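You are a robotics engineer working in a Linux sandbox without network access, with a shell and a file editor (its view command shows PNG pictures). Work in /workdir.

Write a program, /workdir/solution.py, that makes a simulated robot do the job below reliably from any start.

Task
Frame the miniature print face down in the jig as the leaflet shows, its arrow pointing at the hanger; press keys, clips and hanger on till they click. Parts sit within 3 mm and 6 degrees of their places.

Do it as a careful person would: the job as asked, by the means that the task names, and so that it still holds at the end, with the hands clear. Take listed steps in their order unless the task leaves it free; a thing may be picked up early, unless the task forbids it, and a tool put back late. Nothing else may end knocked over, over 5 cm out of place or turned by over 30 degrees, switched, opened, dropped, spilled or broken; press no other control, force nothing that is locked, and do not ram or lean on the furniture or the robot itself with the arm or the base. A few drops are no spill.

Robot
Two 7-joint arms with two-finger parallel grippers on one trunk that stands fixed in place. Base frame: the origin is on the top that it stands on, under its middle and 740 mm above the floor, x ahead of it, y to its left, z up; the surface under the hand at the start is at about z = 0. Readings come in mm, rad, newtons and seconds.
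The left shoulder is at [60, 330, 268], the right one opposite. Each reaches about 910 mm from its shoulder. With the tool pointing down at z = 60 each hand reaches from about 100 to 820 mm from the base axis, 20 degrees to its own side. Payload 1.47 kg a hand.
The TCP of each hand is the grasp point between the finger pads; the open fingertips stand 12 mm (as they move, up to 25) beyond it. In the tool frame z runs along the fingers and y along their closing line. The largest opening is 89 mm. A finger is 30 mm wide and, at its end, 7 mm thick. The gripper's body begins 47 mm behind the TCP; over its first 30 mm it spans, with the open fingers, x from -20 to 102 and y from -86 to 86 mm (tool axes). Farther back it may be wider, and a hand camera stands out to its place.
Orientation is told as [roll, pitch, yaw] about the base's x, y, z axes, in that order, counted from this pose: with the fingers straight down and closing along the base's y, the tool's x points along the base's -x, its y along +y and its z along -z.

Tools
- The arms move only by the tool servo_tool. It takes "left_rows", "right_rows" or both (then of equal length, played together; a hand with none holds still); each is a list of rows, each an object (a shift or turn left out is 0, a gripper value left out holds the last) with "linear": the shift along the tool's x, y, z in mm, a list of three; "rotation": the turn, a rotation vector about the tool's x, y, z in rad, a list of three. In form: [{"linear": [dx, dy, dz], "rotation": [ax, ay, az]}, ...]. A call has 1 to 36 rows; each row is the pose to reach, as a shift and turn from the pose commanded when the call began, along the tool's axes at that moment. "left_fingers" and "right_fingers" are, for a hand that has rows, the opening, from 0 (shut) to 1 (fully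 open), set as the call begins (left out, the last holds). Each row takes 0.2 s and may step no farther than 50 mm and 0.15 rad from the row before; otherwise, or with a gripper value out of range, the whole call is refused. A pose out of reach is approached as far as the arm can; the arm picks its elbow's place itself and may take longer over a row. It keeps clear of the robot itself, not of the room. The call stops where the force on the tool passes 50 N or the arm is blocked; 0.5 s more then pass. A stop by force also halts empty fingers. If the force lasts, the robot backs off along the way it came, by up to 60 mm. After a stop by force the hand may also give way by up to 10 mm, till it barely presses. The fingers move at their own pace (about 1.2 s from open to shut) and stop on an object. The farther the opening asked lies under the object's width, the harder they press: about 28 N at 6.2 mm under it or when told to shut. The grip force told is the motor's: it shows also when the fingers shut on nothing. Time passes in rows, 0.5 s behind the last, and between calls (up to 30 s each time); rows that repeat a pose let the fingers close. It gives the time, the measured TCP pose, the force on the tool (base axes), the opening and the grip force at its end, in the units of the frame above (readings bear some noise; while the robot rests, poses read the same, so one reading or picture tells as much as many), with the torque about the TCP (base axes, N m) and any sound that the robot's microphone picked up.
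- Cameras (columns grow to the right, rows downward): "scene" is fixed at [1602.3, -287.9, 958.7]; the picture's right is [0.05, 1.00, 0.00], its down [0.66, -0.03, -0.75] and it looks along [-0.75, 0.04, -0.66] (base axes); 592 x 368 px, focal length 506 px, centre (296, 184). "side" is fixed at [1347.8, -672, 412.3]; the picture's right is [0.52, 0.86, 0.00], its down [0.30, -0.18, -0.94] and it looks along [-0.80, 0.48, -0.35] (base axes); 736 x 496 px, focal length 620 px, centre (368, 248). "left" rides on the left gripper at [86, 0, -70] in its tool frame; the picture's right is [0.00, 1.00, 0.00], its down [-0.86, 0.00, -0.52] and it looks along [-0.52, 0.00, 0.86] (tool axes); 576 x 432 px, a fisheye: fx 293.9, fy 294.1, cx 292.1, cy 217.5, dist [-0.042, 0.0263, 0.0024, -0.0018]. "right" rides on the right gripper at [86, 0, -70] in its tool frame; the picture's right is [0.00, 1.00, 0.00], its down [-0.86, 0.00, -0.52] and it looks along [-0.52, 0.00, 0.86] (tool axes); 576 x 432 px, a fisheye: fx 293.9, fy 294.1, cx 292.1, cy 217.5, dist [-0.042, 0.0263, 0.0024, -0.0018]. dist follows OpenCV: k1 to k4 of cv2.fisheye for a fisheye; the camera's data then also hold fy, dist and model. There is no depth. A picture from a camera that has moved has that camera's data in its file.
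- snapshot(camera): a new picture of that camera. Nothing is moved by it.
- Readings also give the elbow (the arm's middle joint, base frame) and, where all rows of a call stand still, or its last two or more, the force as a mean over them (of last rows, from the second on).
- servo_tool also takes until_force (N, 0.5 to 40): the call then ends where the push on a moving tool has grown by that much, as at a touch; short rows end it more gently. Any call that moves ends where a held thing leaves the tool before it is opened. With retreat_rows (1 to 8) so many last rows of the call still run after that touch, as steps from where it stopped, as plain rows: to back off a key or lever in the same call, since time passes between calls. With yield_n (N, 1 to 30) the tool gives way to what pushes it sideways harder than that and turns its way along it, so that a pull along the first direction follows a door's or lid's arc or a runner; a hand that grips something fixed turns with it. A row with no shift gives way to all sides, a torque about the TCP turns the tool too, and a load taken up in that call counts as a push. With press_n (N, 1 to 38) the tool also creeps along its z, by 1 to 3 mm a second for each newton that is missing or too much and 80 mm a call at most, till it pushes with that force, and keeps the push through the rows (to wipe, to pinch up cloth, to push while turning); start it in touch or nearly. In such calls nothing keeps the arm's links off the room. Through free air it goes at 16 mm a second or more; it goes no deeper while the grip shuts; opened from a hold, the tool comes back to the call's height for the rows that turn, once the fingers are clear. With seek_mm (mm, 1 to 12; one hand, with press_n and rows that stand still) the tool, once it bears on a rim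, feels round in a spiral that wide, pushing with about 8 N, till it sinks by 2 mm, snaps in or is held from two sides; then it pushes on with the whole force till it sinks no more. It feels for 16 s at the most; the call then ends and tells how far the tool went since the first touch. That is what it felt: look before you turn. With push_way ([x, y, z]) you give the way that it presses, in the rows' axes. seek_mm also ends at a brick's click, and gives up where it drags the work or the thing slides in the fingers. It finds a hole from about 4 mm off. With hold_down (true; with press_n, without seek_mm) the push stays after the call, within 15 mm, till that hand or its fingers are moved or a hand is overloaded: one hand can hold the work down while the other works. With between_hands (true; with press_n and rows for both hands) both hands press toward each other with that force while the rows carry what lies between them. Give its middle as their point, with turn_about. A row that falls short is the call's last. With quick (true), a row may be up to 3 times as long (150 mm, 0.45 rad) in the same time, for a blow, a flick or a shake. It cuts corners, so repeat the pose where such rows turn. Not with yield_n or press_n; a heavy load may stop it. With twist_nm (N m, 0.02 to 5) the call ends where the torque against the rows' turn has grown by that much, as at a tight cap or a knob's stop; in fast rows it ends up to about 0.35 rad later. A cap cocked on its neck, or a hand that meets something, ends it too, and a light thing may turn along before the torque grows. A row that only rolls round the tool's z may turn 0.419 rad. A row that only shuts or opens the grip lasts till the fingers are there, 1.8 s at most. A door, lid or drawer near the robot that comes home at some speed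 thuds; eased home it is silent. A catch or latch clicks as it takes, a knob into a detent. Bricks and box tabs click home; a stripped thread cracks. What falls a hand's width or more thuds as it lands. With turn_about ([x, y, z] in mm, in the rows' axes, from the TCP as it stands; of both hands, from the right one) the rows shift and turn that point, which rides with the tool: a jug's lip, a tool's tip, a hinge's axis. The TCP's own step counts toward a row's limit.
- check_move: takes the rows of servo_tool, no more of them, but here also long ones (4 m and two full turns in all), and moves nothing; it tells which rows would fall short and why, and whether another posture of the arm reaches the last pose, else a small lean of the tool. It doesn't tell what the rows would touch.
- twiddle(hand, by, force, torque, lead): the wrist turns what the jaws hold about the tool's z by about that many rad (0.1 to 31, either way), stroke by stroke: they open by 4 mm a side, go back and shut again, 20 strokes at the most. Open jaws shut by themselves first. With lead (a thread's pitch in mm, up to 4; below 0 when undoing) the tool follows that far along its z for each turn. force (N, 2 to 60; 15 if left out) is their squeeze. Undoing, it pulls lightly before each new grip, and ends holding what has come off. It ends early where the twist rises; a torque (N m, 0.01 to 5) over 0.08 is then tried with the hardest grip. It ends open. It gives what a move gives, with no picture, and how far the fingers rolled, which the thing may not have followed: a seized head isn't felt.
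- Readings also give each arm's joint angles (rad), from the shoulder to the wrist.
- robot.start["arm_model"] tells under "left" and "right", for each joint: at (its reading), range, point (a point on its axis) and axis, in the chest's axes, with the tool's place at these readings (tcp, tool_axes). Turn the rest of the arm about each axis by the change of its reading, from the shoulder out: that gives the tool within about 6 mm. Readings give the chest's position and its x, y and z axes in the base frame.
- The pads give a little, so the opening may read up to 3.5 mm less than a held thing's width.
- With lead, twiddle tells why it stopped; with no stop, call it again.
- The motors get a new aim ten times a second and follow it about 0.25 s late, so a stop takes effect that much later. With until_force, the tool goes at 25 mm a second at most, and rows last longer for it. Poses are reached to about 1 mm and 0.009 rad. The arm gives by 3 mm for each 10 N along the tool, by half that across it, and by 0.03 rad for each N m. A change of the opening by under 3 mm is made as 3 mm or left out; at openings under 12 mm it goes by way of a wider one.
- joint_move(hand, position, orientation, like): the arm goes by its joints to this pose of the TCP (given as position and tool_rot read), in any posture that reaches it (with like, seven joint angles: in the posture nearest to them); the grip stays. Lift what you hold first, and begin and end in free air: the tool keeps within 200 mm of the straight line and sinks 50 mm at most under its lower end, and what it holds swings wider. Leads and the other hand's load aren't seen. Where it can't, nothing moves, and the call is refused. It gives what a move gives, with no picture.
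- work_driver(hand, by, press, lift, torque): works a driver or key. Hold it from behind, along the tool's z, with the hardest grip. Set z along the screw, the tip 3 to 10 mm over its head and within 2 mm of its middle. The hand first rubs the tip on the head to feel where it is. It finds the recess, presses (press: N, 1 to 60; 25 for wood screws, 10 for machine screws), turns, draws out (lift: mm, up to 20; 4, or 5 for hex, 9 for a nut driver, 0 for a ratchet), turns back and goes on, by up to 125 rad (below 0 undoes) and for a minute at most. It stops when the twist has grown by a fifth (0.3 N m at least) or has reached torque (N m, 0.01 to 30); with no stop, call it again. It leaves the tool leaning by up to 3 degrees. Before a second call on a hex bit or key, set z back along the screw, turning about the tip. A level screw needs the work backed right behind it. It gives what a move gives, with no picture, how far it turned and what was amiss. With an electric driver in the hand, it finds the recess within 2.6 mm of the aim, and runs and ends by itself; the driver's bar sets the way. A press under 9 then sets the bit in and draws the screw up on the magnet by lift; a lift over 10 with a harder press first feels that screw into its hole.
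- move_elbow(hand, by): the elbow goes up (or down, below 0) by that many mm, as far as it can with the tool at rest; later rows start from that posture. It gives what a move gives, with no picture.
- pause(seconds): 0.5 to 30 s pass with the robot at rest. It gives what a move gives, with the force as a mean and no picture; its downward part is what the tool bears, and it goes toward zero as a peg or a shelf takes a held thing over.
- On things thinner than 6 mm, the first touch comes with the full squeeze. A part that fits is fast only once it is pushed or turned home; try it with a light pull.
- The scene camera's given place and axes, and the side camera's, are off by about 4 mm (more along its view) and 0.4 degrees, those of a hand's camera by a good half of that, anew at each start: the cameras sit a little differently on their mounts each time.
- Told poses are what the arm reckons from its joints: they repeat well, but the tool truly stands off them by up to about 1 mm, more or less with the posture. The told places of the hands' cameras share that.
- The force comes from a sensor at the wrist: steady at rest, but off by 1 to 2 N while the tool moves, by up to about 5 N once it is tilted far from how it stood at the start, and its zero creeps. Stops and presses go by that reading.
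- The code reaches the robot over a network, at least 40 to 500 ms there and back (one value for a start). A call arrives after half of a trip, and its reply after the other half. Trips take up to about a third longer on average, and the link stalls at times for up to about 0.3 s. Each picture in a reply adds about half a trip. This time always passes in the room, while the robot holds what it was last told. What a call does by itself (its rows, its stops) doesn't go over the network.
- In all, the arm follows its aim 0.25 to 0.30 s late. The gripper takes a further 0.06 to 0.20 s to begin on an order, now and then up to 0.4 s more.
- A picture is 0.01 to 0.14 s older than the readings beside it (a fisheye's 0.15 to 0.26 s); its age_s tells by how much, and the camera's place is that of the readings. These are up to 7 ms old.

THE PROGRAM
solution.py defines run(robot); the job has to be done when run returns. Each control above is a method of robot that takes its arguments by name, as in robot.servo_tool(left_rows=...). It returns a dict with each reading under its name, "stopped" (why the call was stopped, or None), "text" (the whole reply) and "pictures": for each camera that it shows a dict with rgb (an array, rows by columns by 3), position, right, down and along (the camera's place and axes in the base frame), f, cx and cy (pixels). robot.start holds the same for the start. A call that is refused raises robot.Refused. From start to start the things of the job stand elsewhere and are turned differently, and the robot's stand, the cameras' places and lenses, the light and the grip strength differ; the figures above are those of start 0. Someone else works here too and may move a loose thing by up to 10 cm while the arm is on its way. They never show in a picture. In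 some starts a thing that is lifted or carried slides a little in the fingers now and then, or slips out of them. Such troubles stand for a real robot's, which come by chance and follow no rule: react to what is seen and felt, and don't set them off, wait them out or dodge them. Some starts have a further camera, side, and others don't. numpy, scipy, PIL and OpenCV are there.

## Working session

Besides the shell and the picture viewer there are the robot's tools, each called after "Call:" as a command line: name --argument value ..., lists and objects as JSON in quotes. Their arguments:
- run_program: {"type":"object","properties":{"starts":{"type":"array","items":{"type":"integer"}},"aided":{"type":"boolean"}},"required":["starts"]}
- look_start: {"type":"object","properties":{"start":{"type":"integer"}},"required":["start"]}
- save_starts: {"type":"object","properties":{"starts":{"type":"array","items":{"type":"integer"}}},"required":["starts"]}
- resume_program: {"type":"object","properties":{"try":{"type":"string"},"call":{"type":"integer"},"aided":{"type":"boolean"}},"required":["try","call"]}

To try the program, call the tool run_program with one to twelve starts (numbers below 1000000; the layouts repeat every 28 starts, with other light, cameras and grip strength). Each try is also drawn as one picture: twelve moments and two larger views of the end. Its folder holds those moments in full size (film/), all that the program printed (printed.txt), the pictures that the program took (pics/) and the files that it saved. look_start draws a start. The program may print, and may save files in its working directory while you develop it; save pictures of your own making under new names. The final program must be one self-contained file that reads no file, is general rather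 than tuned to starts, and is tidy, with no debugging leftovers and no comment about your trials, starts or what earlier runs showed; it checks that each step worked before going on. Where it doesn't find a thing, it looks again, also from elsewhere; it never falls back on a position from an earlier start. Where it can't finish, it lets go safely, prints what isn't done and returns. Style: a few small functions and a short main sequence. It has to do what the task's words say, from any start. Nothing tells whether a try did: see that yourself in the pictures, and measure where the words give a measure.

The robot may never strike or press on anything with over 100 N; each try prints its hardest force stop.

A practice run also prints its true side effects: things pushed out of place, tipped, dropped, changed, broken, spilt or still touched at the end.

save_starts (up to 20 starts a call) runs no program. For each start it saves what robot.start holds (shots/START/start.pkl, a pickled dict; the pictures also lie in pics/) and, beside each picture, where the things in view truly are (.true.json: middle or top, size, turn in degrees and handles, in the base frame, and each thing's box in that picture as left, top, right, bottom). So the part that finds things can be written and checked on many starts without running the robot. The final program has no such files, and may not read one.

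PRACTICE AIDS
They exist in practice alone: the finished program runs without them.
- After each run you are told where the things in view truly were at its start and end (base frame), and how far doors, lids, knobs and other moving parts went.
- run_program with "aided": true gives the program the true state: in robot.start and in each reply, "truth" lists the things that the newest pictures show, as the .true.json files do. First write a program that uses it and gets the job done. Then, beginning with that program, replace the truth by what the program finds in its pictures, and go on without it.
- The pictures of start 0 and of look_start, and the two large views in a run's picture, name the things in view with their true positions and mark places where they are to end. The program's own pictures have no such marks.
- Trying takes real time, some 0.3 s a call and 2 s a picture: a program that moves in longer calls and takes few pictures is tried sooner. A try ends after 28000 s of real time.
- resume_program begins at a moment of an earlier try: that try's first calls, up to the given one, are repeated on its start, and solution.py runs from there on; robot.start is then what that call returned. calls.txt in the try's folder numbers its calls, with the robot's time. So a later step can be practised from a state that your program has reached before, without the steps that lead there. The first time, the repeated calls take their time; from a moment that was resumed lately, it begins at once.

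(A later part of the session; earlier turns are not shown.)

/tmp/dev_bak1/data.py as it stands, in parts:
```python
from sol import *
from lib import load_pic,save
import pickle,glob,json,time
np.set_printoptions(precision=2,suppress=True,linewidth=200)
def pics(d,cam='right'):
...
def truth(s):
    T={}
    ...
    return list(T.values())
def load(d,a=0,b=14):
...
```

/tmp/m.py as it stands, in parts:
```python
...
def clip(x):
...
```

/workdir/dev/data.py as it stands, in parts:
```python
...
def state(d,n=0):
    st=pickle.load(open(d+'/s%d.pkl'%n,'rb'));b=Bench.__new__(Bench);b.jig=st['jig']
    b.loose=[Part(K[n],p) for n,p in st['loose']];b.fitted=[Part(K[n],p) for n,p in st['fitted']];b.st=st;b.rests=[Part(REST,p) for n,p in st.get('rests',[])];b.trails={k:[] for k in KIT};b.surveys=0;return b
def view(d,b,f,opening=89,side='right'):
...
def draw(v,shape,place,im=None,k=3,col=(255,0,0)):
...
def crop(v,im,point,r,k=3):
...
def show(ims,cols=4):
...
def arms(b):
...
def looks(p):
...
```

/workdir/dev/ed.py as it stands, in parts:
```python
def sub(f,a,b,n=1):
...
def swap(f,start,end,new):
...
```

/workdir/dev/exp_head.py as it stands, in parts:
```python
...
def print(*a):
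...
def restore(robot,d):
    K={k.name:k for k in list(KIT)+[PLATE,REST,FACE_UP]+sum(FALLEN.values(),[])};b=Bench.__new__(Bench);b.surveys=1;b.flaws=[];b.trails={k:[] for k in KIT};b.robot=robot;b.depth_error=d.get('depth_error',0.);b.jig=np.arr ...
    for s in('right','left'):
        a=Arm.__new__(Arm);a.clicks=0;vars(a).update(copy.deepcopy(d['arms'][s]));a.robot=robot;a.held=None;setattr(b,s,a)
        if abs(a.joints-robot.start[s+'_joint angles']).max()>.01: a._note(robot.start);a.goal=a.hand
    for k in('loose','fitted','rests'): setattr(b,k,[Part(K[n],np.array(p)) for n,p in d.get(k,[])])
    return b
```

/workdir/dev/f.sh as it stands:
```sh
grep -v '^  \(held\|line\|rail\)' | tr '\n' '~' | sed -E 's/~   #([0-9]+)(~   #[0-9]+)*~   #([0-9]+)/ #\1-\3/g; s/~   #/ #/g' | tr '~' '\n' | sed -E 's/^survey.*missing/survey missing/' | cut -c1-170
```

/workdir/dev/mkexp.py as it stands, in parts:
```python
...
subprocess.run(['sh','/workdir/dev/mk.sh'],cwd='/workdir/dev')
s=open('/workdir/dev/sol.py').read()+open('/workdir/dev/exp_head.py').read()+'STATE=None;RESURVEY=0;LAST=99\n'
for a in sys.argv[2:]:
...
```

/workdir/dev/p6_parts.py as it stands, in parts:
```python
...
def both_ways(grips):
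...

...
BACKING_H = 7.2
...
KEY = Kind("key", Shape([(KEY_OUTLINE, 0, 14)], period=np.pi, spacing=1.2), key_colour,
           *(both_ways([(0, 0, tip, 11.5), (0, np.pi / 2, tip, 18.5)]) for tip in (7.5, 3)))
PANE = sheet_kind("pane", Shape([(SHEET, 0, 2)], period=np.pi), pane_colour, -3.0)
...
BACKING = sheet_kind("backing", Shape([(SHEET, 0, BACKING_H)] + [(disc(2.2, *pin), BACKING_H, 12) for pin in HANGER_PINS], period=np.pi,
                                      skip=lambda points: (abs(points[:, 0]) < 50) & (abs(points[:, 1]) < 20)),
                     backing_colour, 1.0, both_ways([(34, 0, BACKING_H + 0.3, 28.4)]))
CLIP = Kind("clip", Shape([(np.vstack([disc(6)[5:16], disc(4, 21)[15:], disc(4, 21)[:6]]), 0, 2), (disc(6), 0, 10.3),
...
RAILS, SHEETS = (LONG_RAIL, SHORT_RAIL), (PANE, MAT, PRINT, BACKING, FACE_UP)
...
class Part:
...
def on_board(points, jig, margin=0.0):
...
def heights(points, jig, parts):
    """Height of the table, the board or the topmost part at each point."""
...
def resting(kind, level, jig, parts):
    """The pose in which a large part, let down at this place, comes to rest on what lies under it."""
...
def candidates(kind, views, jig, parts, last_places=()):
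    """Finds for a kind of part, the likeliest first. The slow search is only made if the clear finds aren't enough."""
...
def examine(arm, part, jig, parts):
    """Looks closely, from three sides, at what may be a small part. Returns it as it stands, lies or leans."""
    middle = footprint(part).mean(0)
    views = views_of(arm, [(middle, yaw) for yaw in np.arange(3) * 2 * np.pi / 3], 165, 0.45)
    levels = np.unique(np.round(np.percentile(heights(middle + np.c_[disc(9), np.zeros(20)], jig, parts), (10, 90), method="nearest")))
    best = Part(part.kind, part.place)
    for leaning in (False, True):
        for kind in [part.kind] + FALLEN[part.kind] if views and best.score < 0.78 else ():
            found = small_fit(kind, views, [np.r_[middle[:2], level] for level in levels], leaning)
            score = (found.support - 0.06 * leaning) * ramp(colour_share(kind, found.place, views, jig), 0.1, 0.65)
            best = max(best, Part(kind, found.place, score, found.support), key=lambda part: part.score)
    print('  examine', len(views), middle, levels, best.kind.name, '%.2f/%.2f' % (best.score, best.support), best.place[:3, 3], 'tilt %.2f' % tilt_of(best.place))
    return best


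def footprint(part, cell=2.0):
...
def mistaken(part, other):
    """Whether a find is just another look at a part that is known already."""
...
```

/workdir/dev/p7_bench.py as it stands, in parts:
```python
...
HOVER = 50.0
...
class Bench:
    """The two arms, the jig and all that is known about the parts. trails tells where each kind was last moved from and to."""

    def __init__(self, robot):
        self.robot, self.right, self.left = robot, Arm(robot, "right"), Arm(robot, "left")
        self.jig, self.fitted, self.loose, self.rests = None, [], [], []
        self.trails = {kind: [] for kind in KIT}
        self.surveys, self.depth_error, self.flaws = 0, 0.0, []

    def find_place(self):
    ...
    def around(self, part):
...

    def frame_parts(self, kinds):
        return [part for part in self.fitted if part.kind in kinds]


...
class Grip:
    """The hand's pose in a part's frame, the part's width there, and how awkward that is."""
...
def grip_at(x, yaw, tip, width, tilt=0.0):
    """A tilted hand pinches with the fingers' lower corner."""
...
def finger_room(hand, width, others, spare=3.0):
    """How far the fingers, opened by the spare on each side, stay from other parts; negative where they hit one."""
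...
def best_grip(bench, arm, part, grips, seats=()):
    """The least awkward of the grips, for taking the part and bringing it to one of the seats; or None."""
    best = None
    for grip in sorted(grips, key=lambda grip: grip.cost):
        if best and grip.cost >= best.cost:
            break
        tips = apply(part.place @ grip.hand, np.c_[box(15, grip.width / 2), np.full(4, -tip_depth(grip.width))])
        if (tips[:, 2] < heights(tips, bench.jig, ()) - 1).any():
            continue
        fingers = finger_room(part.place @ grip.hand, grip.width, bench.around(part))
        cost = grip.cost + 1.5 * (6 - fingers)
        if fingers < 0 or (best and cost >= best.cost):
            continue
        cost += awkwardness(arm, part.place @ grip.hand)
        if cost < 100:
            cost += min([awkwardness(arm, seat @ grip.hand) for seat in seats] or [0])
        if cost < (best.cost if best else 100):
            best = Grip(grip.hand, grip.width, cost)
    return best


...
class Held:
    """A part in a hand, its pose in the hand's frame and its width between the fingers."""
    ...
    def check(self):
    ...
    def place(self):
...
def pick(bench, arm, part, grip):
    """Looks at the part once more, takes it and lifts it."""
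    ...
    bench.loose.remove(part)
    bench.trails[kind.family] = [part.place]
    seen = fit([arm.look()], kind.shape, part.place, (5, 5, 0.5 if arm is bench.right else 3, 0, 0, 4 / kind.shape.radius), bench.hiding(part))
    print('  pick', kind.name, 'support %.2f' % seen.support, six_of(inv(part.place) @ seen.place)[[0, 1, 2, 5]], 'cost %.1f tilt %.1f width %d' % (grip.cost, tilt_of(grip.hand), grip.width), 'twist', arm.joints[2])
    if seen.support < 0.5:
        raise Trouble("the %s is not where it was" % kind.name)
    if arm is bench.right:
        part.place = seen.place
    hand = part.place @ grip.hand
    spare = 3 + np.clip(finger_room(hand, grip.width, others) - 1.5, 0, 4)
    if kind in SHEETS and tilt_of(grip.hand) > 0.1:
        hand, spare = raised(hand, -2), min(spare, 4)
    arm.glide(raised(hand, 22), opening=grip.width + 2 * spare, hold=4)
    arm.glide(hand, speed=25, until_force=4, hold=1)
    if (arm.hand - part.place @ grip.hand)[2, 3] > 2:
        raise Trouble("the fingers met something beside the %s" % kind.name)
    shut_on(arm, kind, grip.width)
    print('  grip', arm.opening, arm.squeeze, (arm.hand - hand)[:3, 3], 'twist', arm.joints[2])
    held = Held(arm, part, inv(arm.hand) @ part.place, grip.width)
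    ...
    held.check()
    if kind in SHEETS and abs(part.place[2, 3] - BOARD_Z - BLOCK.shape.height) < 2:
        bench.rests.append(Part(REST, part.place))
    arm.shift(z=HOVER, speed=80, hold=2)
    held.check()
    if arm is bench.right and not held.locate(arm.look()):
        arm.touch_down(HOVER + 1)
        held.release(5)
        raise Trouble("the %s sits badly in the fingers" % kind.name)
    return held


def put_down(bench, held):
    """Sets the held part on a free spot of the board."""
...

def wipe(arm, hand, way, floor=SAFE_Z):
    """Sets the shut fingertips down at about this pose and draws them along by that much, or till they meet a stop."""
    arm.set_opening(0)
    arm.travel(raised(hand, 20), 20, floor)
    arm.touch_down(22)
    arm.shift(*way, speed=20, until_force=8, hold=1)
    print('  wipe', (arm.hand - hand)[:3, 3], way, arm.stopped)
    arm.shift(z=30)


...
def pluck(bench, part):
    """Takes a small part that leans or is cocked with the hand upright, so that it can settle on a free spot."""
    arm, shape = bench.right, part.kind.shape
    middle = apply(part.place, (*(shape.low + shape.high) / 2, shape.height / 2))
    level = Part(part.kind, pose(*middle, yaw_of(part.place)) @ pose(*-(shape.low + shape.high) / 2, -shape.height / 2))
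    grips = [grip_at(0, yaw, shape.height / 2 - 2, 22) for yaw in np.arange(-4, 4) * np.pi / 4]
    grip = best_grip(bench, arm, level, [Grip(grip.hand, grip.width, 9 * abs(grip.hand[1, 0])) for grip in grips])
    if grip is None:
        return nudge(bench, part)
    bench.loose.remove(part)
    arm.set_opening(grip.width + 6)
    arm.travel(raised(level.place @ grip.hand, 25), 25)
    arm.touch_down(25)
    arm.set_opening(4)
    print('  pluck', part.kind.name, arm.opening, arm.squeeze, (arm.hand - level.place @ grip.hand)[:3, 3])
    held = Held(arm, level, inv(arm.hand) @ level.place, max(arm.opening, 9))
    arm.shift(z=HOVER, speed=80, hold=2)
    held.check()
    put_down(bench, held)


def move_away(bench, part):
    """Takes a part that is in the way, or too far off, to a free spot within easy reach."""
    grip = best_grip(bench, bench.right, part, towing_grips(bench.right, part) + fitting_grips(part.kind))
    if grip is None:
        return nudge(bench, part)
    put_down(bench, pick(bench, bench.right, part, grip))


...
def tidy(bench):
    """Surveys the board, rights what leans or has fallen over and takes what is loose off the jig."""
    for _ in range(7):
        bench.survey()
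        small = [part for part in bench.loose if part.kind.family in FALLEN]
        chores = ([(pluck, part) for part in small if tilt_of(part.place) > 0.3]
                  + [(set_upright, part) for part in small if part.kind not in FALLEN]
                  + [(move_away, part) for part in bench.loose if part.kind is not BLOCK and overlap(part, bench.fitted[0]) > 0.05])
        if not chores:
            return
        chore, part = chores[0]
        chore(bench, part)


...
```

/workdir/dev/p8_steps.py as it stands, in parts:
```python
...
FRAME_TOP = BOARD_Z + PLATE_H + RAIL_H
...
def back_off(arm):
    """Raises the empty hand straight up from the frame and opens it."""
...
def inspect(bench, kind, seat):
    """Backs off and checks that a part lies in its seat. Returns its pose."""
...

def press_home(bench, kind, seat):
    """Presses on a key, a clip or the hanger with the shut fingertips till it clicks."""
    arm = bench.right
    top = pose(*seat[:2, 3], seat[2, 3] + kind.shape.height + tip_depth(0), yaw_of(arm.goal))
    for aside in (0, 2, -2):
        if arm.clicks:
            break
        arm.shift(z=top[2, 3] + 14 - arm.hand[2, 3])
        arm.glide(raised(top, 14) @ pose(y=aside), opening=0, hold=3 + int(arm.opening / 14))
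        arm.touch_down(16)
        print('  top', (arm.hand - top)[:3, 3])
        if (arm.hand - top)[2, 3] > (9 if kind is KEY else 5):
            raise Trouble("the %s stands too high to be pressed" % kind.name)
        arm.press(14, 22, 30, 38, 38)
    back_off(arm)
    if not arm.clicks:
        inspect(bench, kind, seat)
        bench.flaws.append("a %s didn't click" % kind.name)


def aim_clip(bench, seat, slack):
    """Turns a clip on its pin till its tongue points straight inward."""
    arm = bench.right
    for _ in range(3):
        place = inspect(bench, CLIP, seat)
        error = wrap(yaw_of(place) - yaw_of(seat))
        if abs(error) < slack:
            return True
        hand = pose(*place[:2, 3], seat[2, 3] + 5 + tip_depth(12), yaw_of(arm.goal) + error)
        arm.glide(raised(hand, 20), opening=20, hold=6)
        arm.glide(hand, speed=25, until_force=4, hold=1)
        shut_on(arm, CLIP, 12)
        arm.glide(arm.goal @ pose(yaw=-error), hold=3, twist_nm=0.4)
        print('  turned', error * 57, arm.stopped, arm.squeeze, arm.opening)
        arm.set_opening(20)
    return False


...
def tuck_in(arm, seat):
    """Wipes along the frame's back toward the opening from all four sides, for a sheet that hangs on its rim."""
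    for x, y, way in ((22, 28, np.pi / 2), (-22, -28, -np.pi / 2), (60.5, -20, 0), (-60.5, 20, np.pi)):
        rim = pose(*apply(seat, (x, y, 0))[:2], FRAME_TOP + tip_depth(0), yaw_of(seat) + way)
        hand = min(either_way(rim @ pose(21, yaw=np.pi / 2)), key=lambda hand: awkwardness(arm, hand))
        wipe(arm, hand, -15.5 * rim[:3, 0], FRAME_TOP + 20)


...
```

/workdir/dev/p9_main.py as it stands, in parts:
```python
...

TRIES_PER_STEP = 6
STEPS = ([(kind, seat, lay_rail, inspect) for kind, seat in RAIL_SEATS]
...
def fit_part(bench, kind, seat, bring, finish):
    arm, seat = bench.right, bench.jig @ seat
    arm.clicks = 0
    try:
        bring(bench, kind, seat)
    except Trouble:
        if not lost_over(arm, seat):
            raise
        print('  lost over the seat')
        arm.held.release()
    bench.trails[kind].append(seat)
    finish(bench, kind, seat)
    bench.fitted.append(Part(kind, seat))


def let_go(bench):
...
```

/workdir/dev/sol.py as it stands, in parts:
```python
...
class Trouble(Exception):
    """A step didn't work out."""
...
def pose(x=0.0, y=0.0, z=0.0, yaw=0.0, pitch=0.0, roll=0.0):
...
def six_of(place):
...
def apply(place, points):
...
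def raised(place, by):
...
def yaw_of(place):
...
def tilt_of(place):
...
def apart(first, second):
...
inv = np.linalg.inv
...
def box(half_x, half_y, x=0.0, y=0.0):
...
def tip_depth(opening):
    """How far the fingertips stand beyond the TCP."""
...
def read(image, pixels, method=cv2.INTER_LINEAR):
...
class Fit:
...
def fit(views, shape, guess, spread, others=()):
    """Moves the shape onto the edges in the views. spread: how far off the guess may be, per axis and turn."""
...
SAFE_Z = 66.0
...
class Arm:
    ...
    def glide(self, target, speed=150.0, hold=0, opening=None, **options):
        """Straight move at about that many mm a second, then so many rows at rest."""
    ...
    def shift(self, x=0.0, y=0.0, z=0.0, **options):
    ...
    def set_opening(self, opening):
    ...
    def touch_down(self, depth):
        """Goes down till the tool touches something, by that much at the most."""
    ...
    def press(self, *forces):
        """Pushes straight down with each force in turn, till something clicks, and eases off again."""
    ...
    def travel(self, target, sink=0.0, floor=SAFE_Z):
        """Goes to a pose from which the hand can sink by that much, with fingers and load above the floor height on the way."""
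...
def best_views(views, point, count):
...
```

View /tmp/a.png

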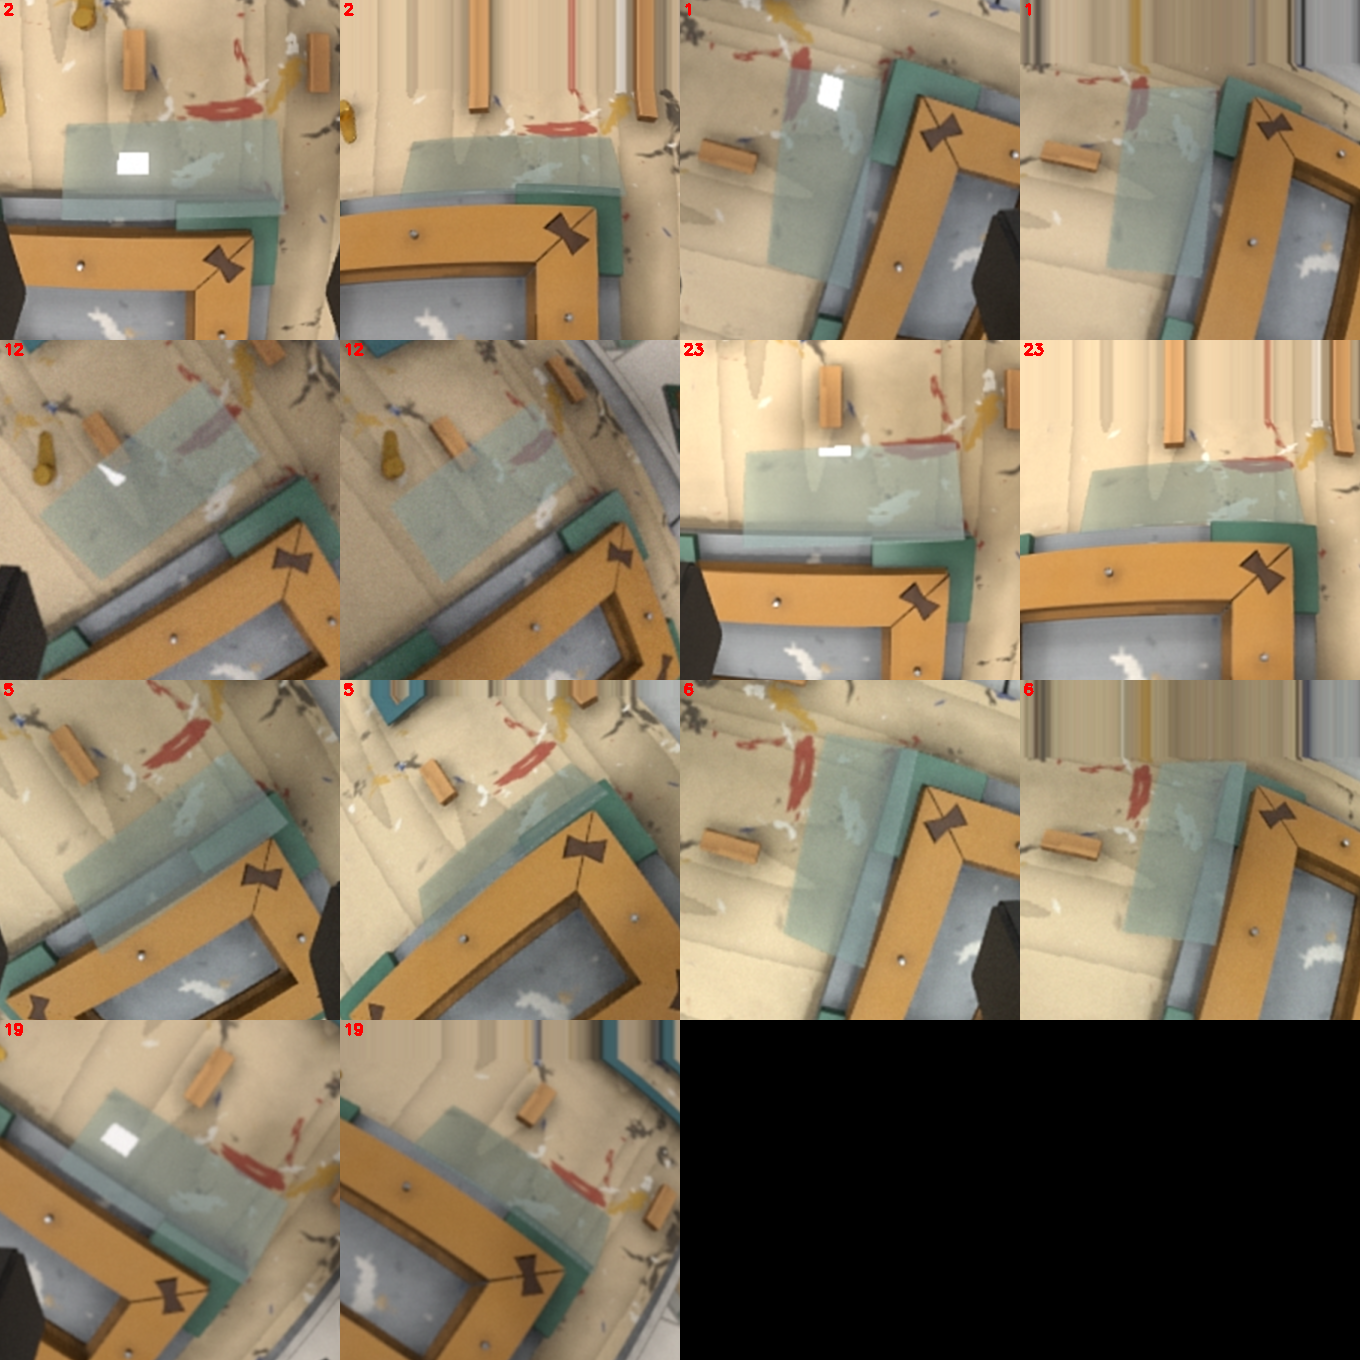

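```bash
cd /workdir/dev; cat ../runs/034_start12/log.txt | sh f.sh | grep -n -A7 'pick backing' | head -40 | cut -c1-150; echo ======; awk '/STEP 4/,0' ../runs/034_start21/log.txt | sh f.sh | grep -A28 'FAULT' | head -44 | cut -c1-150; echo =====;  awk '/STEP 4/,/STEP 8/' ../runs/034_start19/log.txt | sh f.sh | grep -A26 'FAULT' | head -40 | cut -c1-150
```

```text
84:  pick backing support 0.79 [-0.63  0.19 -0.46 -0.  ] cost 3.4 tilt 0.0 width 28 twist 0.065
85-  grip 21.6 0.3 [ 0.39 -0.18  0.2 ] twist 0.061
86-TROUBLE the backing is not in the fingers 511 #121
87-  lost at [ 315.06 -104.4    13.33] #122-131
88-gone ['pane'] #132-134
89-  examine 3 [ 471.99 -308.95   40.6 ] [41.] key 0.79/0.79 [ 472.52 -309.64   41.52] tilt 0.00
90-survey missing [] #135
91-  pick key support 0.70 [ 0.4   0.03 -0.03 -0.01] cost 0.0 tilt 0.0 width 11 twist -0.136
--
137:  pick backing support 0.81 [-1.1   0.41 -0.51 -0.  ] cost 3.4 tilt 0.0 width 28 twist 0.054
138-  grip 20.9 0.2 [0.42 0.11 0.37] twist 0.051
139-TROUBLE the backing is not in the fingers 928 #230
140-  lost at [ 314.85 -102.96   13.48] #231-240
141-gone []
142-survey missing ['pane'] #241
143:  pick backing support 0.79 [-0.16  0.41 -0.29  0.  ] cost 3.4 tilt 0.0 width 28 twist 0.042
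144-  grip 21.6 0.0 [ 0.38 -0.36  0.22] twist 0.038
145-TROUBLE the backing is not in the fingers 971 #242
146-  lost at [ 314.42 -102.31   14.31] #243-252
147-gone []
148-survey missing ['pane'] #253
149:  pick backing support 0.80 [-1.14  0.46 -0.35 -0.  ] cost 3.4 tilt 0.0 width 28 twist 0.051
150-  grip 21.6 0.2 [0.29 0.05 0.2 ] twist 0.045
151-TROUBLE the backing is not in the fingers 1014 #254
152-  lost at [ 314.71 -101.29   13.67] #255-264
153-gone []
154-survey missing ['pane'] #265
155:  pick backing support 0.76 [-0.5   0.67 -0.3   0.  ] cost 3.4 tilt 0.0 width 28 twist 0.052
156-  grip 20.9 0.1 [-0.12  0.03  0.24] twist 0.045
157-TROUBLE the backing is not in the fingers 1057 #266
158-Not done the backing is not in the fingers
159-  lost at [313.81 -99.65  14.24]
160-DONE 8 []
======
FAULT line key [-76.  44.  40.]
  lost over the seat
  top [ 0.49  0.62 11.8 ]
TROUBLE the key stands too high to be pressed 618 #151-161
gone [] #162-164
  examine 3 [ 553.03 -177.89   41.02] [23. 41.] key 0.47/0.53 [ 554.98 -176.68   28.4 ] tilt 0.19 #165-167
  examine 3 [ 622.17 -525.34    9.  ] [ 9. 19.] key 0.12/0.41 [ 623.71 -526.86   13.56] tilt 0.50 #168-170
  examine 3 [ 569.1  -393.65    9.  ] [ 9. 19.] key 0.11/0.33 [ 567.84 -392.2     8.13] tilt 0.00 #171-173
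  examine 3 [ 446.92 -285.06   24.52] [23. 41.] key 0.38/0.51 [ 447.35 -284.37   28.48] tilt 0.07 #174-176
  examine 3 [ 554.77 -404.32    9.  ] [ 9. 19.] fallen key 0.04/0.27 [ 554.29 -400.95    8.08] tilt 0.00 #177-179
  examine 3 [ 507.94 -344.39   40.36] [23. 41.] key 0.47/0.60 [ 509.43 -341.02   29.92] tilt 0.40 #180-182
  examine 3 [ 616.59 -236.53   40.56] [23. 41.] key 0.37/0.54 [ 612.81 -238.51   39.45] tilt 0.45 #183-185
  examine 3 [ 587.16 -159.78    9.  ] [ 9. 31.] key 0.21/0.28 [ 589.28 -162.16    9.33] tilt 0.00
survey missing ['key'] #186
  pick backing support 0.98 [-0.52 -0.21 -0.7  -0.01] cost 0.0 tilt 0.0 width 55 twist 0.01
  grip 54.8 27.0 [-0.79 -0.31  1.03] twist 0.056 #187
  spot 1.1511331479877065
  put down [ 67. 222.] -0.4443762192934724 #188-197
gone [] #198-200
  examine 3 [ 622.08 -524.49    9.  ] [ 9. 19.] key 0.11/0.28 [ 621.29 -523.76    8.82] tilt 0.00 #201-203
  examine 3 [ 506.77 -344.24   40.58] [41.] key 0.46/0.57 [ 509.77 -341.16   30.09] tilt 0.41 #204-206
  examine 3 [ 553.29 -177.81   40.59] [23. 41.] key 0.46/0.61 [ 554.98 -172.85   29.85] tilt 0.45 #207-209
  examine 3 [ 566.62 -392.35    9.  ] [ 9. 19.] key 0.14/0.37 [ 570.94 -395.44    7.26] tilt 0.50 #210-212
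  examine 3 [ 559.65 -399.1     9.  ] [ 9. 19.] key 0.13/0.33 [ 556.93 -401.18    9.55] tilt 0.31 #213-215
  examine 3 [ 613.98 -239.01   40.46] [23. 41.] key 0.38/0.55 [ 613.   -238.47   39.17] tilt 0.44 #216-218
  examine 3 [ 614.87 -515.89    9.  ] [ 9. 19.] key 0.09/0.28 [ 615.71 -519.84    7.33] tilt 0.00 #219-221
  examine 3 [ 446.13 -284.32   24.44] [23. 41.] key 0.37/0.44 [ 446.52 -284.55   39.96] tilt 0.13 #222-224
  examine 3 [ 586.3  -158.28    9.  ] [ 9. 31.] fallen key 0.20/0.26 [ 586.96 -157.56    9.65] tilt 0.00
survey missing ['key']
=====
FAULT line key [76. 43. 41.]
  lost over the seat
  top [-0.25  0.8  11.7 ]
TROUBLE the key stands too high to be pressed 466 #111-121
gone ['pane'] #122-124
  examine 3 [ 699.13 -199.69   23.18] [ 9. 23.] key 0.92/0.92 [ 699.49 -194.28    9.43] tilt 0.00 #125-127
  examine 3 [ 621.76 -524.81    9.  ] [ 9. 19.] key 0.12/0.37 [ 620.07 -524.25    8.68] tilt 0.30 #128-130
  examine 3 [406.4  -99.95  22.93] [ 9. 23.] key 0.84/0.84 [ 406.99 -100.44    9.  ] tilt 0.00 #131-133
  examine 3 [ 557.53 -401.57    9.  ] [ 9. 19.] key 0.14/0.25 [ 554.85 -407.06    9.14] tilt 0.00 #134-136
  examine 3 [ 764.09 -284.26   22.32] [ 9. 23.] key 0.84/0.84 [ 767.25 -283.34    9.6 ] tilt 0.00 #137-139
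  examine 3 [ 566.25 -394.37    9.  ] [ 9. 19.] fallen key 0.10/0.33 [ 568.88 -389.84    5.52] tilt 0.46 #140-142
  examine 3 [ 557.32 -401.72    9.  ] [ 9. 19.] key 0.15/0.27 [ 554.78 -407.2     9.41] tilt 0.00 #143-145
  examine 3 [ 766.18 -292.76   23.24] [ 9. 23.] key 0.80/0.80 [ 767.26 -283.39    9.56] tilt 0.00 #146-148
  examine 3 [ 554.97 -178.75   22.69] [23. 41.] key 0.63/0.69 [ 553.23 -174.17   40.  ] tilt 0.76
survey missing []
  pluck key 0.0 18.0 [ 3.27 -1.24  8.34]
   !! ['stopped in row 3 (right hand): the held thing left the tool; the commanded pose is now the measured one']
TROUBLE the key is not in the fingers 609 #149
  lost at [ 549.46 -177.54   61.1 ] #150-159
gone ['key', 'pane'] #160-162
  examine 3 [ 699.43 -193.78    9.  ] [9.] key 0.90/0.90 [ 699.51 -194.3     9.38] tilt 0.00 #163-165
  examine 3 [ 769.73 -285.88   23.02] [ 9. 23.] key 0.83/0.83 [ 767.13 -283.39    9.55] tilt 0.00 #166-168
  examine 3 [ 769.81 -285.95   23.04] [ 9. 23.] key 0.82/0.82 [ 767.18 -283.29    9.43] tilt 0.00 #169-171
  examine 3 [ 763.62 -281.22   23.18] [ 9. 23.] key 0.83/0.83 [ 767.14 -283.26    9.24] tilt 0.00 #172-174
  examine 3 [407.46 -96.85  23.36] [ 9. 23.] key 0.81/0.81 [ 406.88 -100.55    9.23] tilt 0.00
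survey missing ['key'] #175
  pick key support 0.78 [-0.64  0.36  0.02  0.01] cost 0.0 tilt 0.0 width 11 twist 0.243
```

```bash
cd /workdir/dev; mkdir -p ../bak_035; cp p*_*.py ../bak_035/; cat > t.py <<'EOF'
from ed import *
f='p7_bench.py'
swap(f,'def wipe(','def move_away(','''def wipe(arm, hand, way, opening=0, floor=SAFE_Z):
    """Sets the fingertips down at about this pose and draws them along by that much, or till they meet a stop."""
    arm.set_opening(opening)
    arm.travel(raised(hand, 20), 20, floor)
    arm.touch_down(23)
    arm.shift(*way, speed=20, until_force=8, hold=1)
    print('  wipe', (arm.hand - hand)[:3, 3], way, bool(arm.stopped))
    arm.shift(*-3 * way / np.linalg.norm(way))
    arm.shift(z=30)


def plucking_grips(bench, part):
    """A part's pose as if it lay level, and grips in which the fingers stand level around it, however it leans."""
    shape = part.kind.shape
    centre = pose(*(shape.low + shape.high) / 2, shape.height / 2)
    level = pose(*(part.place @ centre)[:3, 3], yaw_of(part.place)) @ inv(centre)
    grips = [(0, yaw, shape.height / 2 - 2, 22) for yaw in np.arange(-4, 4) * np.pi / 4]
    if part.kind in RAILS + SHEETS:
        level[2, 3] = heights(footprint(part), bench.jig, bench.around(part)).min()
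        width = np.ptp(apply(inv(level) @ part.place, shape.edges[:, :3])[:, 1])
        grips = both_ways((x, 0, 0.7, width, 0.25) for x in (0, 25, -25, 45, -45))
    return level, [Grip(inv(part.place) @ level @ grip_at(*grip).hand, grip[3], 9 * abs(np.sin(grip[1])) + 0.1 * abs(grip[0])) for grip in grips]


def pushes(bench, part):
    """The ways to push a part with both fingertips, which lean forward lest they climb it: merit, first pose, shift and opening."""
    others, points = bench.around(part), footprint(part, 3.0)
    level, grips = plucking_grips(bench, part)
    taken = cKDTree(np.vstack([footprint(other, 4.0)[:, :2] for other in others + bench.fitted[:1]]))
    for side, slant, length in product(np.arange(4) * np.pi / 2, (0, -0.3, 0.3), (20, 35, 55, 80)):
        line = pose(*points.mean(0)[:2], 0, yaw_of(part.place) + side)
        local = apply(inv(line), points)
        opening, back = np.clip(np.ptp(local[:, 1]) - 20, 0, 45), local[:, 0].min() - 5 - 0.25 * part.kind.shape.height
        floor = heights(apply(line, np.c_[box(2, opening / 2 + 7, back), np.zeros(4)]), bench.jig, others).max()
        hand = line @ pose(back, 0, floor, np.pi, -0.25) @ pose(15, 0, tip_depth(opening))
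        way = line[:3, :3] @ (length * np.array([np.cos(slant), np.sin(slant), 0]))
        swept = points + np.linspace(0.2, 1, 5)[:, None, None] * way
        rubs = np.mean(heights(swept, bench.jig, others) > swept[..., 2] + 2)
        start = line[:3, 0] * (local[:, 0].min() - back)
        if (floor < points[:, 2].max() + 1 and rubs < 0.04 and on_board(swept[-1], bench.jig, 3).all()
                and all(finger_room(pose(*share * (start + way)) @ raised(hand, 1), opening, others, 0) >= 0 for share in np.linspace(0, 1, 6))):
            room = max(finger_room(pose(*way) @ part.place @ grip.hand, grip.width, others) for grip in grips[::2])
            gap = np.minimum(taken.query(swept[-1, :, :2])[0], 20).mean()
            yield 4 * min(room, 2) + gap - 0.03 * length - 40 * rubs, hand, start + way, opening


def nudge(bench, part):
    """Pushes a part that the fingers can't get around to where they can."""
    arm = bench.right
    for merit, hand, way, opening in sorted(pushes(bench, part), key=lambda push: bench.misgiving(push[1]) - push[0]):
        if min(arm.room(hand, HOVER), arm.room(pose(*way) @ hand, HOVER)) > 5:
            print('  nudge', part.kind.name, merit, part.place[:3, 3], way)
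            bench.loose.remove(part)
            bench.trails[part.kind.family] = [pose(*way) @ part.place, part.place]
            bench.misses.append(hand)
            return wipe(arm, hand, way, opening)
    raise Trouble("the %s can't be got at" % part.kind.name)


def pluck(bench, part):
    """Takes a part that leans or is hemmed in as well as it can be taken, so that it can settle on a free spot."""
    arm, (level, grips) = bench.right, plucking_grips(bench, part)
    grip = best_grip(bench, arm, part, grips)
    if grip is None:
        return nudge(bench, part)
    hand = part.place @ grip.hand
    bench.loose.remove(part)
    bench.misses.append(hand)
    arm.set_opening(grip.width + 6)
    arm.travel(raised(hand, 25), 25)
    arm.touch_down(28)
    for under in (2, 5, 8) if part.kind in SHEETS else (18,):
        arm.set_opening(grip.width - under)
        if arm.squeeze > 8:
            break
    print('  pluck', part.kind.name, grip.width, arm.opening, arm.squeeze, (arm.hand - hand)[:3, 3])
    held = Held(arm, part, inv(arm.hand) @ level, max(arm.opening, 9))
    arm.shift(z=HOVER, speed=80, hold=2)
    held.check()
    put_down(bench, held)


''')
sub(f,'''    if grip is None:
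        return nudge(bench, part)
    put_down(bench, pick(''','''    if grip is None:
        return pluck(bench, part)
    put_down(bench, pick(''')
sub(f,'''        chores = ([(pluck, part) for part in small if tilt_of(part.place) > 0.3]
''','''        chores = ([(pluck, part) for part in small if tilt_of(part.place) > 0.3]
                  + [(pluck, part) for part in bench.loose if part.kind in SHEETS and part.kind is not BACKING and abs(part.place[2, 1]) > 0.1]
''')
sub(f,'''trails tells where each kind was last moved from and to."""''','''trails tells where each kind was last moved from and to,
    misses in which poses the hand has tried something that didn't get it any further."""''')
sub(f,"self.jig, self.fitted, self.loose, self.rests = None, [], [], []","self.jig, self.fitted, self.loose, self.rests, self.misses = None, [], [], [], []")
sub(f,'''    def frame_parts(''','''    def misgiving(self, hand):
        """A cost for trying once more what has failed."""
        return 35 * sum(apart(hand, miss) < 12 and abs((inv(miss) @ hand)[1, 1]) > 0.98 for miss in self.misses)

    def frame_parts(''')
sub(f,"cost = grip.cost + 1.5 * (6 - fingers)","cost = grip.cost + 1.5 * (6 - fingers) + bench.misgiving(part.place @ grip.hand)")
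sub(f,'''    hand = part.place @ grip.hand
    spare = 3''','''    hand = part.place @ grip.hand
    bench.misses.append(hand)
    spare = 3''')
sub(f,'''        raise Trouble("the %s sits badly in the fingers" % kind.name)
    return held''','''        raise Trouble("the %s sits badly in the fingers" % kind.name)
    bench.misses.pop()
    return held''')
f='p6_parts.py'
sub(f,"both_ways([(34, 0, BACKING_H + 0.3, 28.4)])","both_ways((x, 0, BACKING_H + 0.3, 28.4) for x in (34, -34))")
f='p8_steps.py'
sub(f,"wipe(arm, hand, -15.5 * rim[:3, 0], FRAME_TOP + 20)","wipe(arm, hand, -15.5 * rim[:3, 0], floor=FRAME_TOP + 20)")
swap(f,'def press_home(','def aim_clip(','''def press_home(bench, kind, seat):
    """Presses on a key, a clip or the hanger with the shut fingertips till it clicks. One that stands on a rim is rubbed round first."""
    arm, proud = bench.right, False
    top = pose(*seat[:2, 3], seat[2, 3] + kind.shape.height + tip_depth(0), yaw_of(arm.goal))
    for aside in (0, 2, -2):
        if arm.clicks:
            break
        arm.shift(z=top[2, 3] + 17 - arm.hand[2, 3])
        arm.glide(raised(top, 17) @ pose(y=aside), opening=0, hold=3 + int(arm.opening / 14))
        arm.touch_down(19)
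        print('  top', (arm.hand - top)[:3, 3])
        proud = (arm.hand - top)[2, 3] > (9 if kind is KEY else 5)
        if not proud:
            arm.press(14, 22, 30, 38, 38)
        elif aside > 0:
            arm.glide(arm.goal, hold=5, press_n=6, seek_mm=3)
            arm.press(2)
    back_off(arm)
    if proud and not arm.clicks:
        raise Trouble("the %s stands too high to be pressed" % kind.name)
    if not arm.clicks:
        inspect(bench, kind, seat)
        bench.flaws.append("a %s didn't click" % kind.name)


''')
f='p9_main.py'
sub(f,"    bench.fitted.append(Part(kind, seat))\n","    bench.fitted.append(Part(kind, seat))\n    bench.misses.clear()\n")
sub(f,"TRIES_PER_STEP = 6","TRIES_PER_STEP = 8")
sub('exp_head.py',"b.flaws=[];","b.flaws=[];b.misses=[];")
sub('data.py',"b.surveys=0;return b","b.surveys=0;b.misses=[];return b")
EOF
python3 t.py; sh mk.sh; cat > t.py <<'EOF'
from data import *
import re
for s in (2,1,12,23,5,6,19):
    d,get,L=looks('034_start%d'%s);b=arms(state(d,8));b.surveys=1
    t=open(d+'/log.txt').read();t=t[t.index('FAULT edge pane'):]
    k0=int(re.search(r'#(\d+)',t).group(1));pt=[float(x) for x in re.search(r'lost at \[(.*?)\]',t).group(1).split()]
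    vs=[get(k) for k in range(k0+1,k0+11)]
    old=[p for p in b.loose if p.kind is PANE];b.loose=[p for p in b.loose if p.kind is not PANE]
    last=pose(*pt,yaw_of(b.jig))
    f=next(x for x in candidates(PANE,vs,b.jig,b.loose+b.fitted,[last]) if not any(mistaken(x,o) for o in b.around(x)))
    b.loose.append(f)
    print(s,'%.2f/%.2f'%(f.score,f.support),six_of(inv(b.jig)@f.place)*S,'roll',f.place[2,1],'rest',six_of(inv(b.jig)@resting(PANE,pose(*f.place[:2,3],yaw=yaw_of(f.place)),b.jig,b.around(f)))*S)
    t0=time.time();level,grips=plucking_grips(b,f);g=best_grip(b,b.right,f,grips)
    print('   pluck',g and (g.cost,g.width,apply(inv(b.jig),(f.place@g.hand)[:3,3])))
    P=sorted(pushes(b,f),key=lambda p:-p[0])
    for m,h,w,o in P[:3]: print('   push %.1f'%m,apply(inv(b.jig),h[:3,3]),b.jig[:3,:3].T@w,o,b.right.room(h,HOVER))
    print('   %.1fs'%(time.time()-t0),len(P))
EOF
python3 t.py
```

```text
2 0.37/0.64 [-51.47 -89.38   6.82  17.54  -0.05   1.34] roll 0.30135021249954996 rest [-51.47 -89.38  13.2   26.05   0.3    1.29]
   pluck None
   0.2s 0
1 0.40/0.67 [-29.58 -95.4   10.23  22.22   0.6    8.07] roll 0.3776210584702338 rest [-29.58 -95.4   11.    22.13   1.54   7.89]
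   pluck None
   push 24.4 [ -99.85 -105.26   28.13] [ 84.42 -12.03   0.  ] 30.00067720348659 25.0
   push 10.3 [ -99.85 -105.26   28.13] [59.74 -8.03  0.  ] 30.00067720348659 25.0
   push 10.0 [ -99.85 -105.26   28.13] [40.   -4.83  0.  ] 30.00067720348659 25.0
   0.5s 4
12 0.48/0.64 [ -32.21 -116.72    5.04  -10.07   -0.49    3.89] roll -0.17503509074859064 rest [ -32.21 -116.72   -0.      0.      0.      3.91]
   pluck (np.float64(6.0), np.float64(54.50098630757192), array([ -32.35, -116.56,   26.  ]))
   push 27.3 [  38.51 -111.89   27.86] [-25.44  -1.74   0.  ] 33.16635284528502 25.0
   push 27.2 [  38.51 -111.89   27.86] [-24.15  -7.57   0.  ] 33.16635284528502 25.0
   push 27.0 [-102.92 -121.56   27.86] [25.44  1.74 -0.  ] 33.16635284528502 25.0
   2.4s 21
23 0.42/0.63 [-39.83 -94.1    3.34   4.36  -1.2    1.8 ] roll 0.07570718674282405 rest [-39.83 -94.1   12.38  24.62   0.38   1.72]
   pluck None
   0.1s 0
5 0.29/0.74 [-40.46 -78.24  16.01  37.59   0.48   2.67] roll 0.6098717491586816 rest [-40.46 -78.24  18.97  33.1   -0.59   2.97]
   pluck None
   push 26.9 [-42.09 -42.76  58.87] [  1.86 -40.46  -0.  ] 45.0 25.0
   push 26.9 [-42.09 -42.76  58.87] [ -8.54 -39.37  -0.  ] 45.0 25.0
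   push 26.8 [-42.09 -42.76  58.87] [ 12.12 -38.42  -0.  ] 45.0 25.0
   2.5s 25
6 0.34/0.79 [-45.78 -86.14  12.34  29.36  -0.01   3.46] roll 0.4899318616537468 rest [-45.78 -86.14  16.    30.64   0.88   3.23]
   pluck None
   0.2s 0
19 0.22/0.67 [-46.78 -90.96  11.49  26.71   0.22   0.89] roll 0.44949506401892003 rest [-46.78 -90.96  13.2   26.05   0.21   0.89]
   pluck None
   push 14.2 [ 24.   -89.84  42.16] [-40.49  -0.64   0.  ] 28.23727193744719 25.0
   push 11.0 [ 24.   -89.84  42.16] [-38.77 -10.96   0.  ] 28.23727193744719 25.0
   push 9.7 [ 24.   -89.84  42.16] [-24.51  -6.3    0.  ] 28.23727193744719 25.0
   0.6s 4
```

```bash
cd /workdir/dev; cat > t2.py <<'EOF'
from data import *
import re
def rested(kind,views,place,jig,parts):
    best=Fit(place)
    for x,y in ((0,0),(0,4),(0,-4),(0,8),(0,-8)):
        p=place@pose(x,y)
        for _ in range(3):
            f=fit(views,kind.shape,resting(kind,pose(*p[:2,3],yaw=yaw_of(p)),jig,parts),(4,3,0.7,0.03,0.01,0.04));p=f.place
        best=max(best,f,key=lambda f:f.support)
    return best
ims=[]
for s in (2,1,12,23,5,6,19):
    d,get,L=looks('034_start%d'%s);b=arms(state(d,8));b.surveys=1
    t=open(d+'/log.txt').read();t=t[t.index('FAULT edge pane'):]
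    k0=int(re.search(r'#(\d+)',t).group(1));pt=[float(x) for x in re.search(r'lost at \[(.*?)\]',t).group(1).split()]
    vs=[get(k) for k in range(k0+1,k0+11)]
    old=[p for p in b.loose if p.kind is PANE];b.loose=[p for p in b.loose if p.kind is not PANE]
    last=pose(*pt,yaw_of(b.jig))
    f=next(x for x in candidates(PANE,vs,b.jig,b.loose+b.fitted,[last]) if not any(mistaken(x,o) for o in b.around(x)))
    nb=best_views(vs,f.place[:3,3],4);r=rested(PANE,nb,f.place,b.jig,b.around(f))
    print(s,'%.2f'%f.support,six_of(inv(b.jig)@f.place)*S,'rested %.2f'%r.support,six_of(inv(b.jig)@r.place)*S, [np.round(apply(inv(b.jig),v.place[:3,3])) for v in nb])
    v=nb[0];im=draw(v,PANE.shape,f.place,k=2);im=draw(v,PANE.shape,r.place,im,k=2,col=(0,0,255));ims.append(crop(v,im,f.place[:3,3],190,2))
show(ims,4)
EOF
python3 t2.py
```

```text
2 0.64 [-51.47 -89.38   6.82  17.54  -0.05   1.34] rested 0.79 [-48.19 -90.62  12.8   27.39   0.37   1.41] [array([ -50., -135.,  247.]), array([-50.,  15., 247.]), array([ 101., -134.,  247.]), array([100.,  16., 248.])]
1 0.67 [-29.58 -95.4   10.23  22.22   0.6    8.07] rested 0.69 [-29.49 -95.56  11.04  22.81   1.52   8.08] [array([ -85., -111.,  252.]), array([  65., -111.,  252.]), array([-85.,  37., 252.]), array([ 65.,  39., 252.])]
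12 0.64 [ -32.21 -116.72    5.04  -10.07   -0.49    3.89] rested 0.40 [ -32.42 -116.74    0.15   -0.1    -0.1     3.82] [array([ -69., -133.,  248.]), array([  81., -132.,  248.]), array([-68.,  17., 248.]), array([ -70., -283.,  248.])]
23 0.63 [-39.83 -94.1    3.34   4.36  -1.2    1.8 ] rested 0.81 [-39.02 -96.32  11.55  24.18   0.49   2.35] [array([ -51., -140.,  246.]), array([-50.,   9., 246.]), array([ 100., -140.,  247.]), array([ 99.,  11., 247.])]
5 0.74 [-40.46 -78.24  16.01  37.59   0.48   2.67] rested 0.68 [-40.44 -78.56  16.81  36.37   0.78   2.47] [array([ -72., -132.,  244.]), array([-72.,  18., 245.]), array([  78., -131.,  245.]), array([ -72., -282.,  244.])]
6 0.79 [-45.78 -86.14  12.34  29.36  -0.01   3.46] rested 0.75 [-45.65 -86.33  14.88  31.06   1.05   3.28] [array([ -85., -108.,  248.]), array([  65., -107.,  248.]), array([-85.,  42., 248.]), array([ 65.,  43., 248.])]
19 0.67 [-46.78 -90.96  11.49  26.71   0.22   0.89] rested 0.65 [-46.61 -91.02  12.16  26.67   0.19   0.95] [array([ -29., -132.,  248.]), array([-29.,  18., 248.]), array([122.,  18., 248.]), array([122., 158., 248.])]
```

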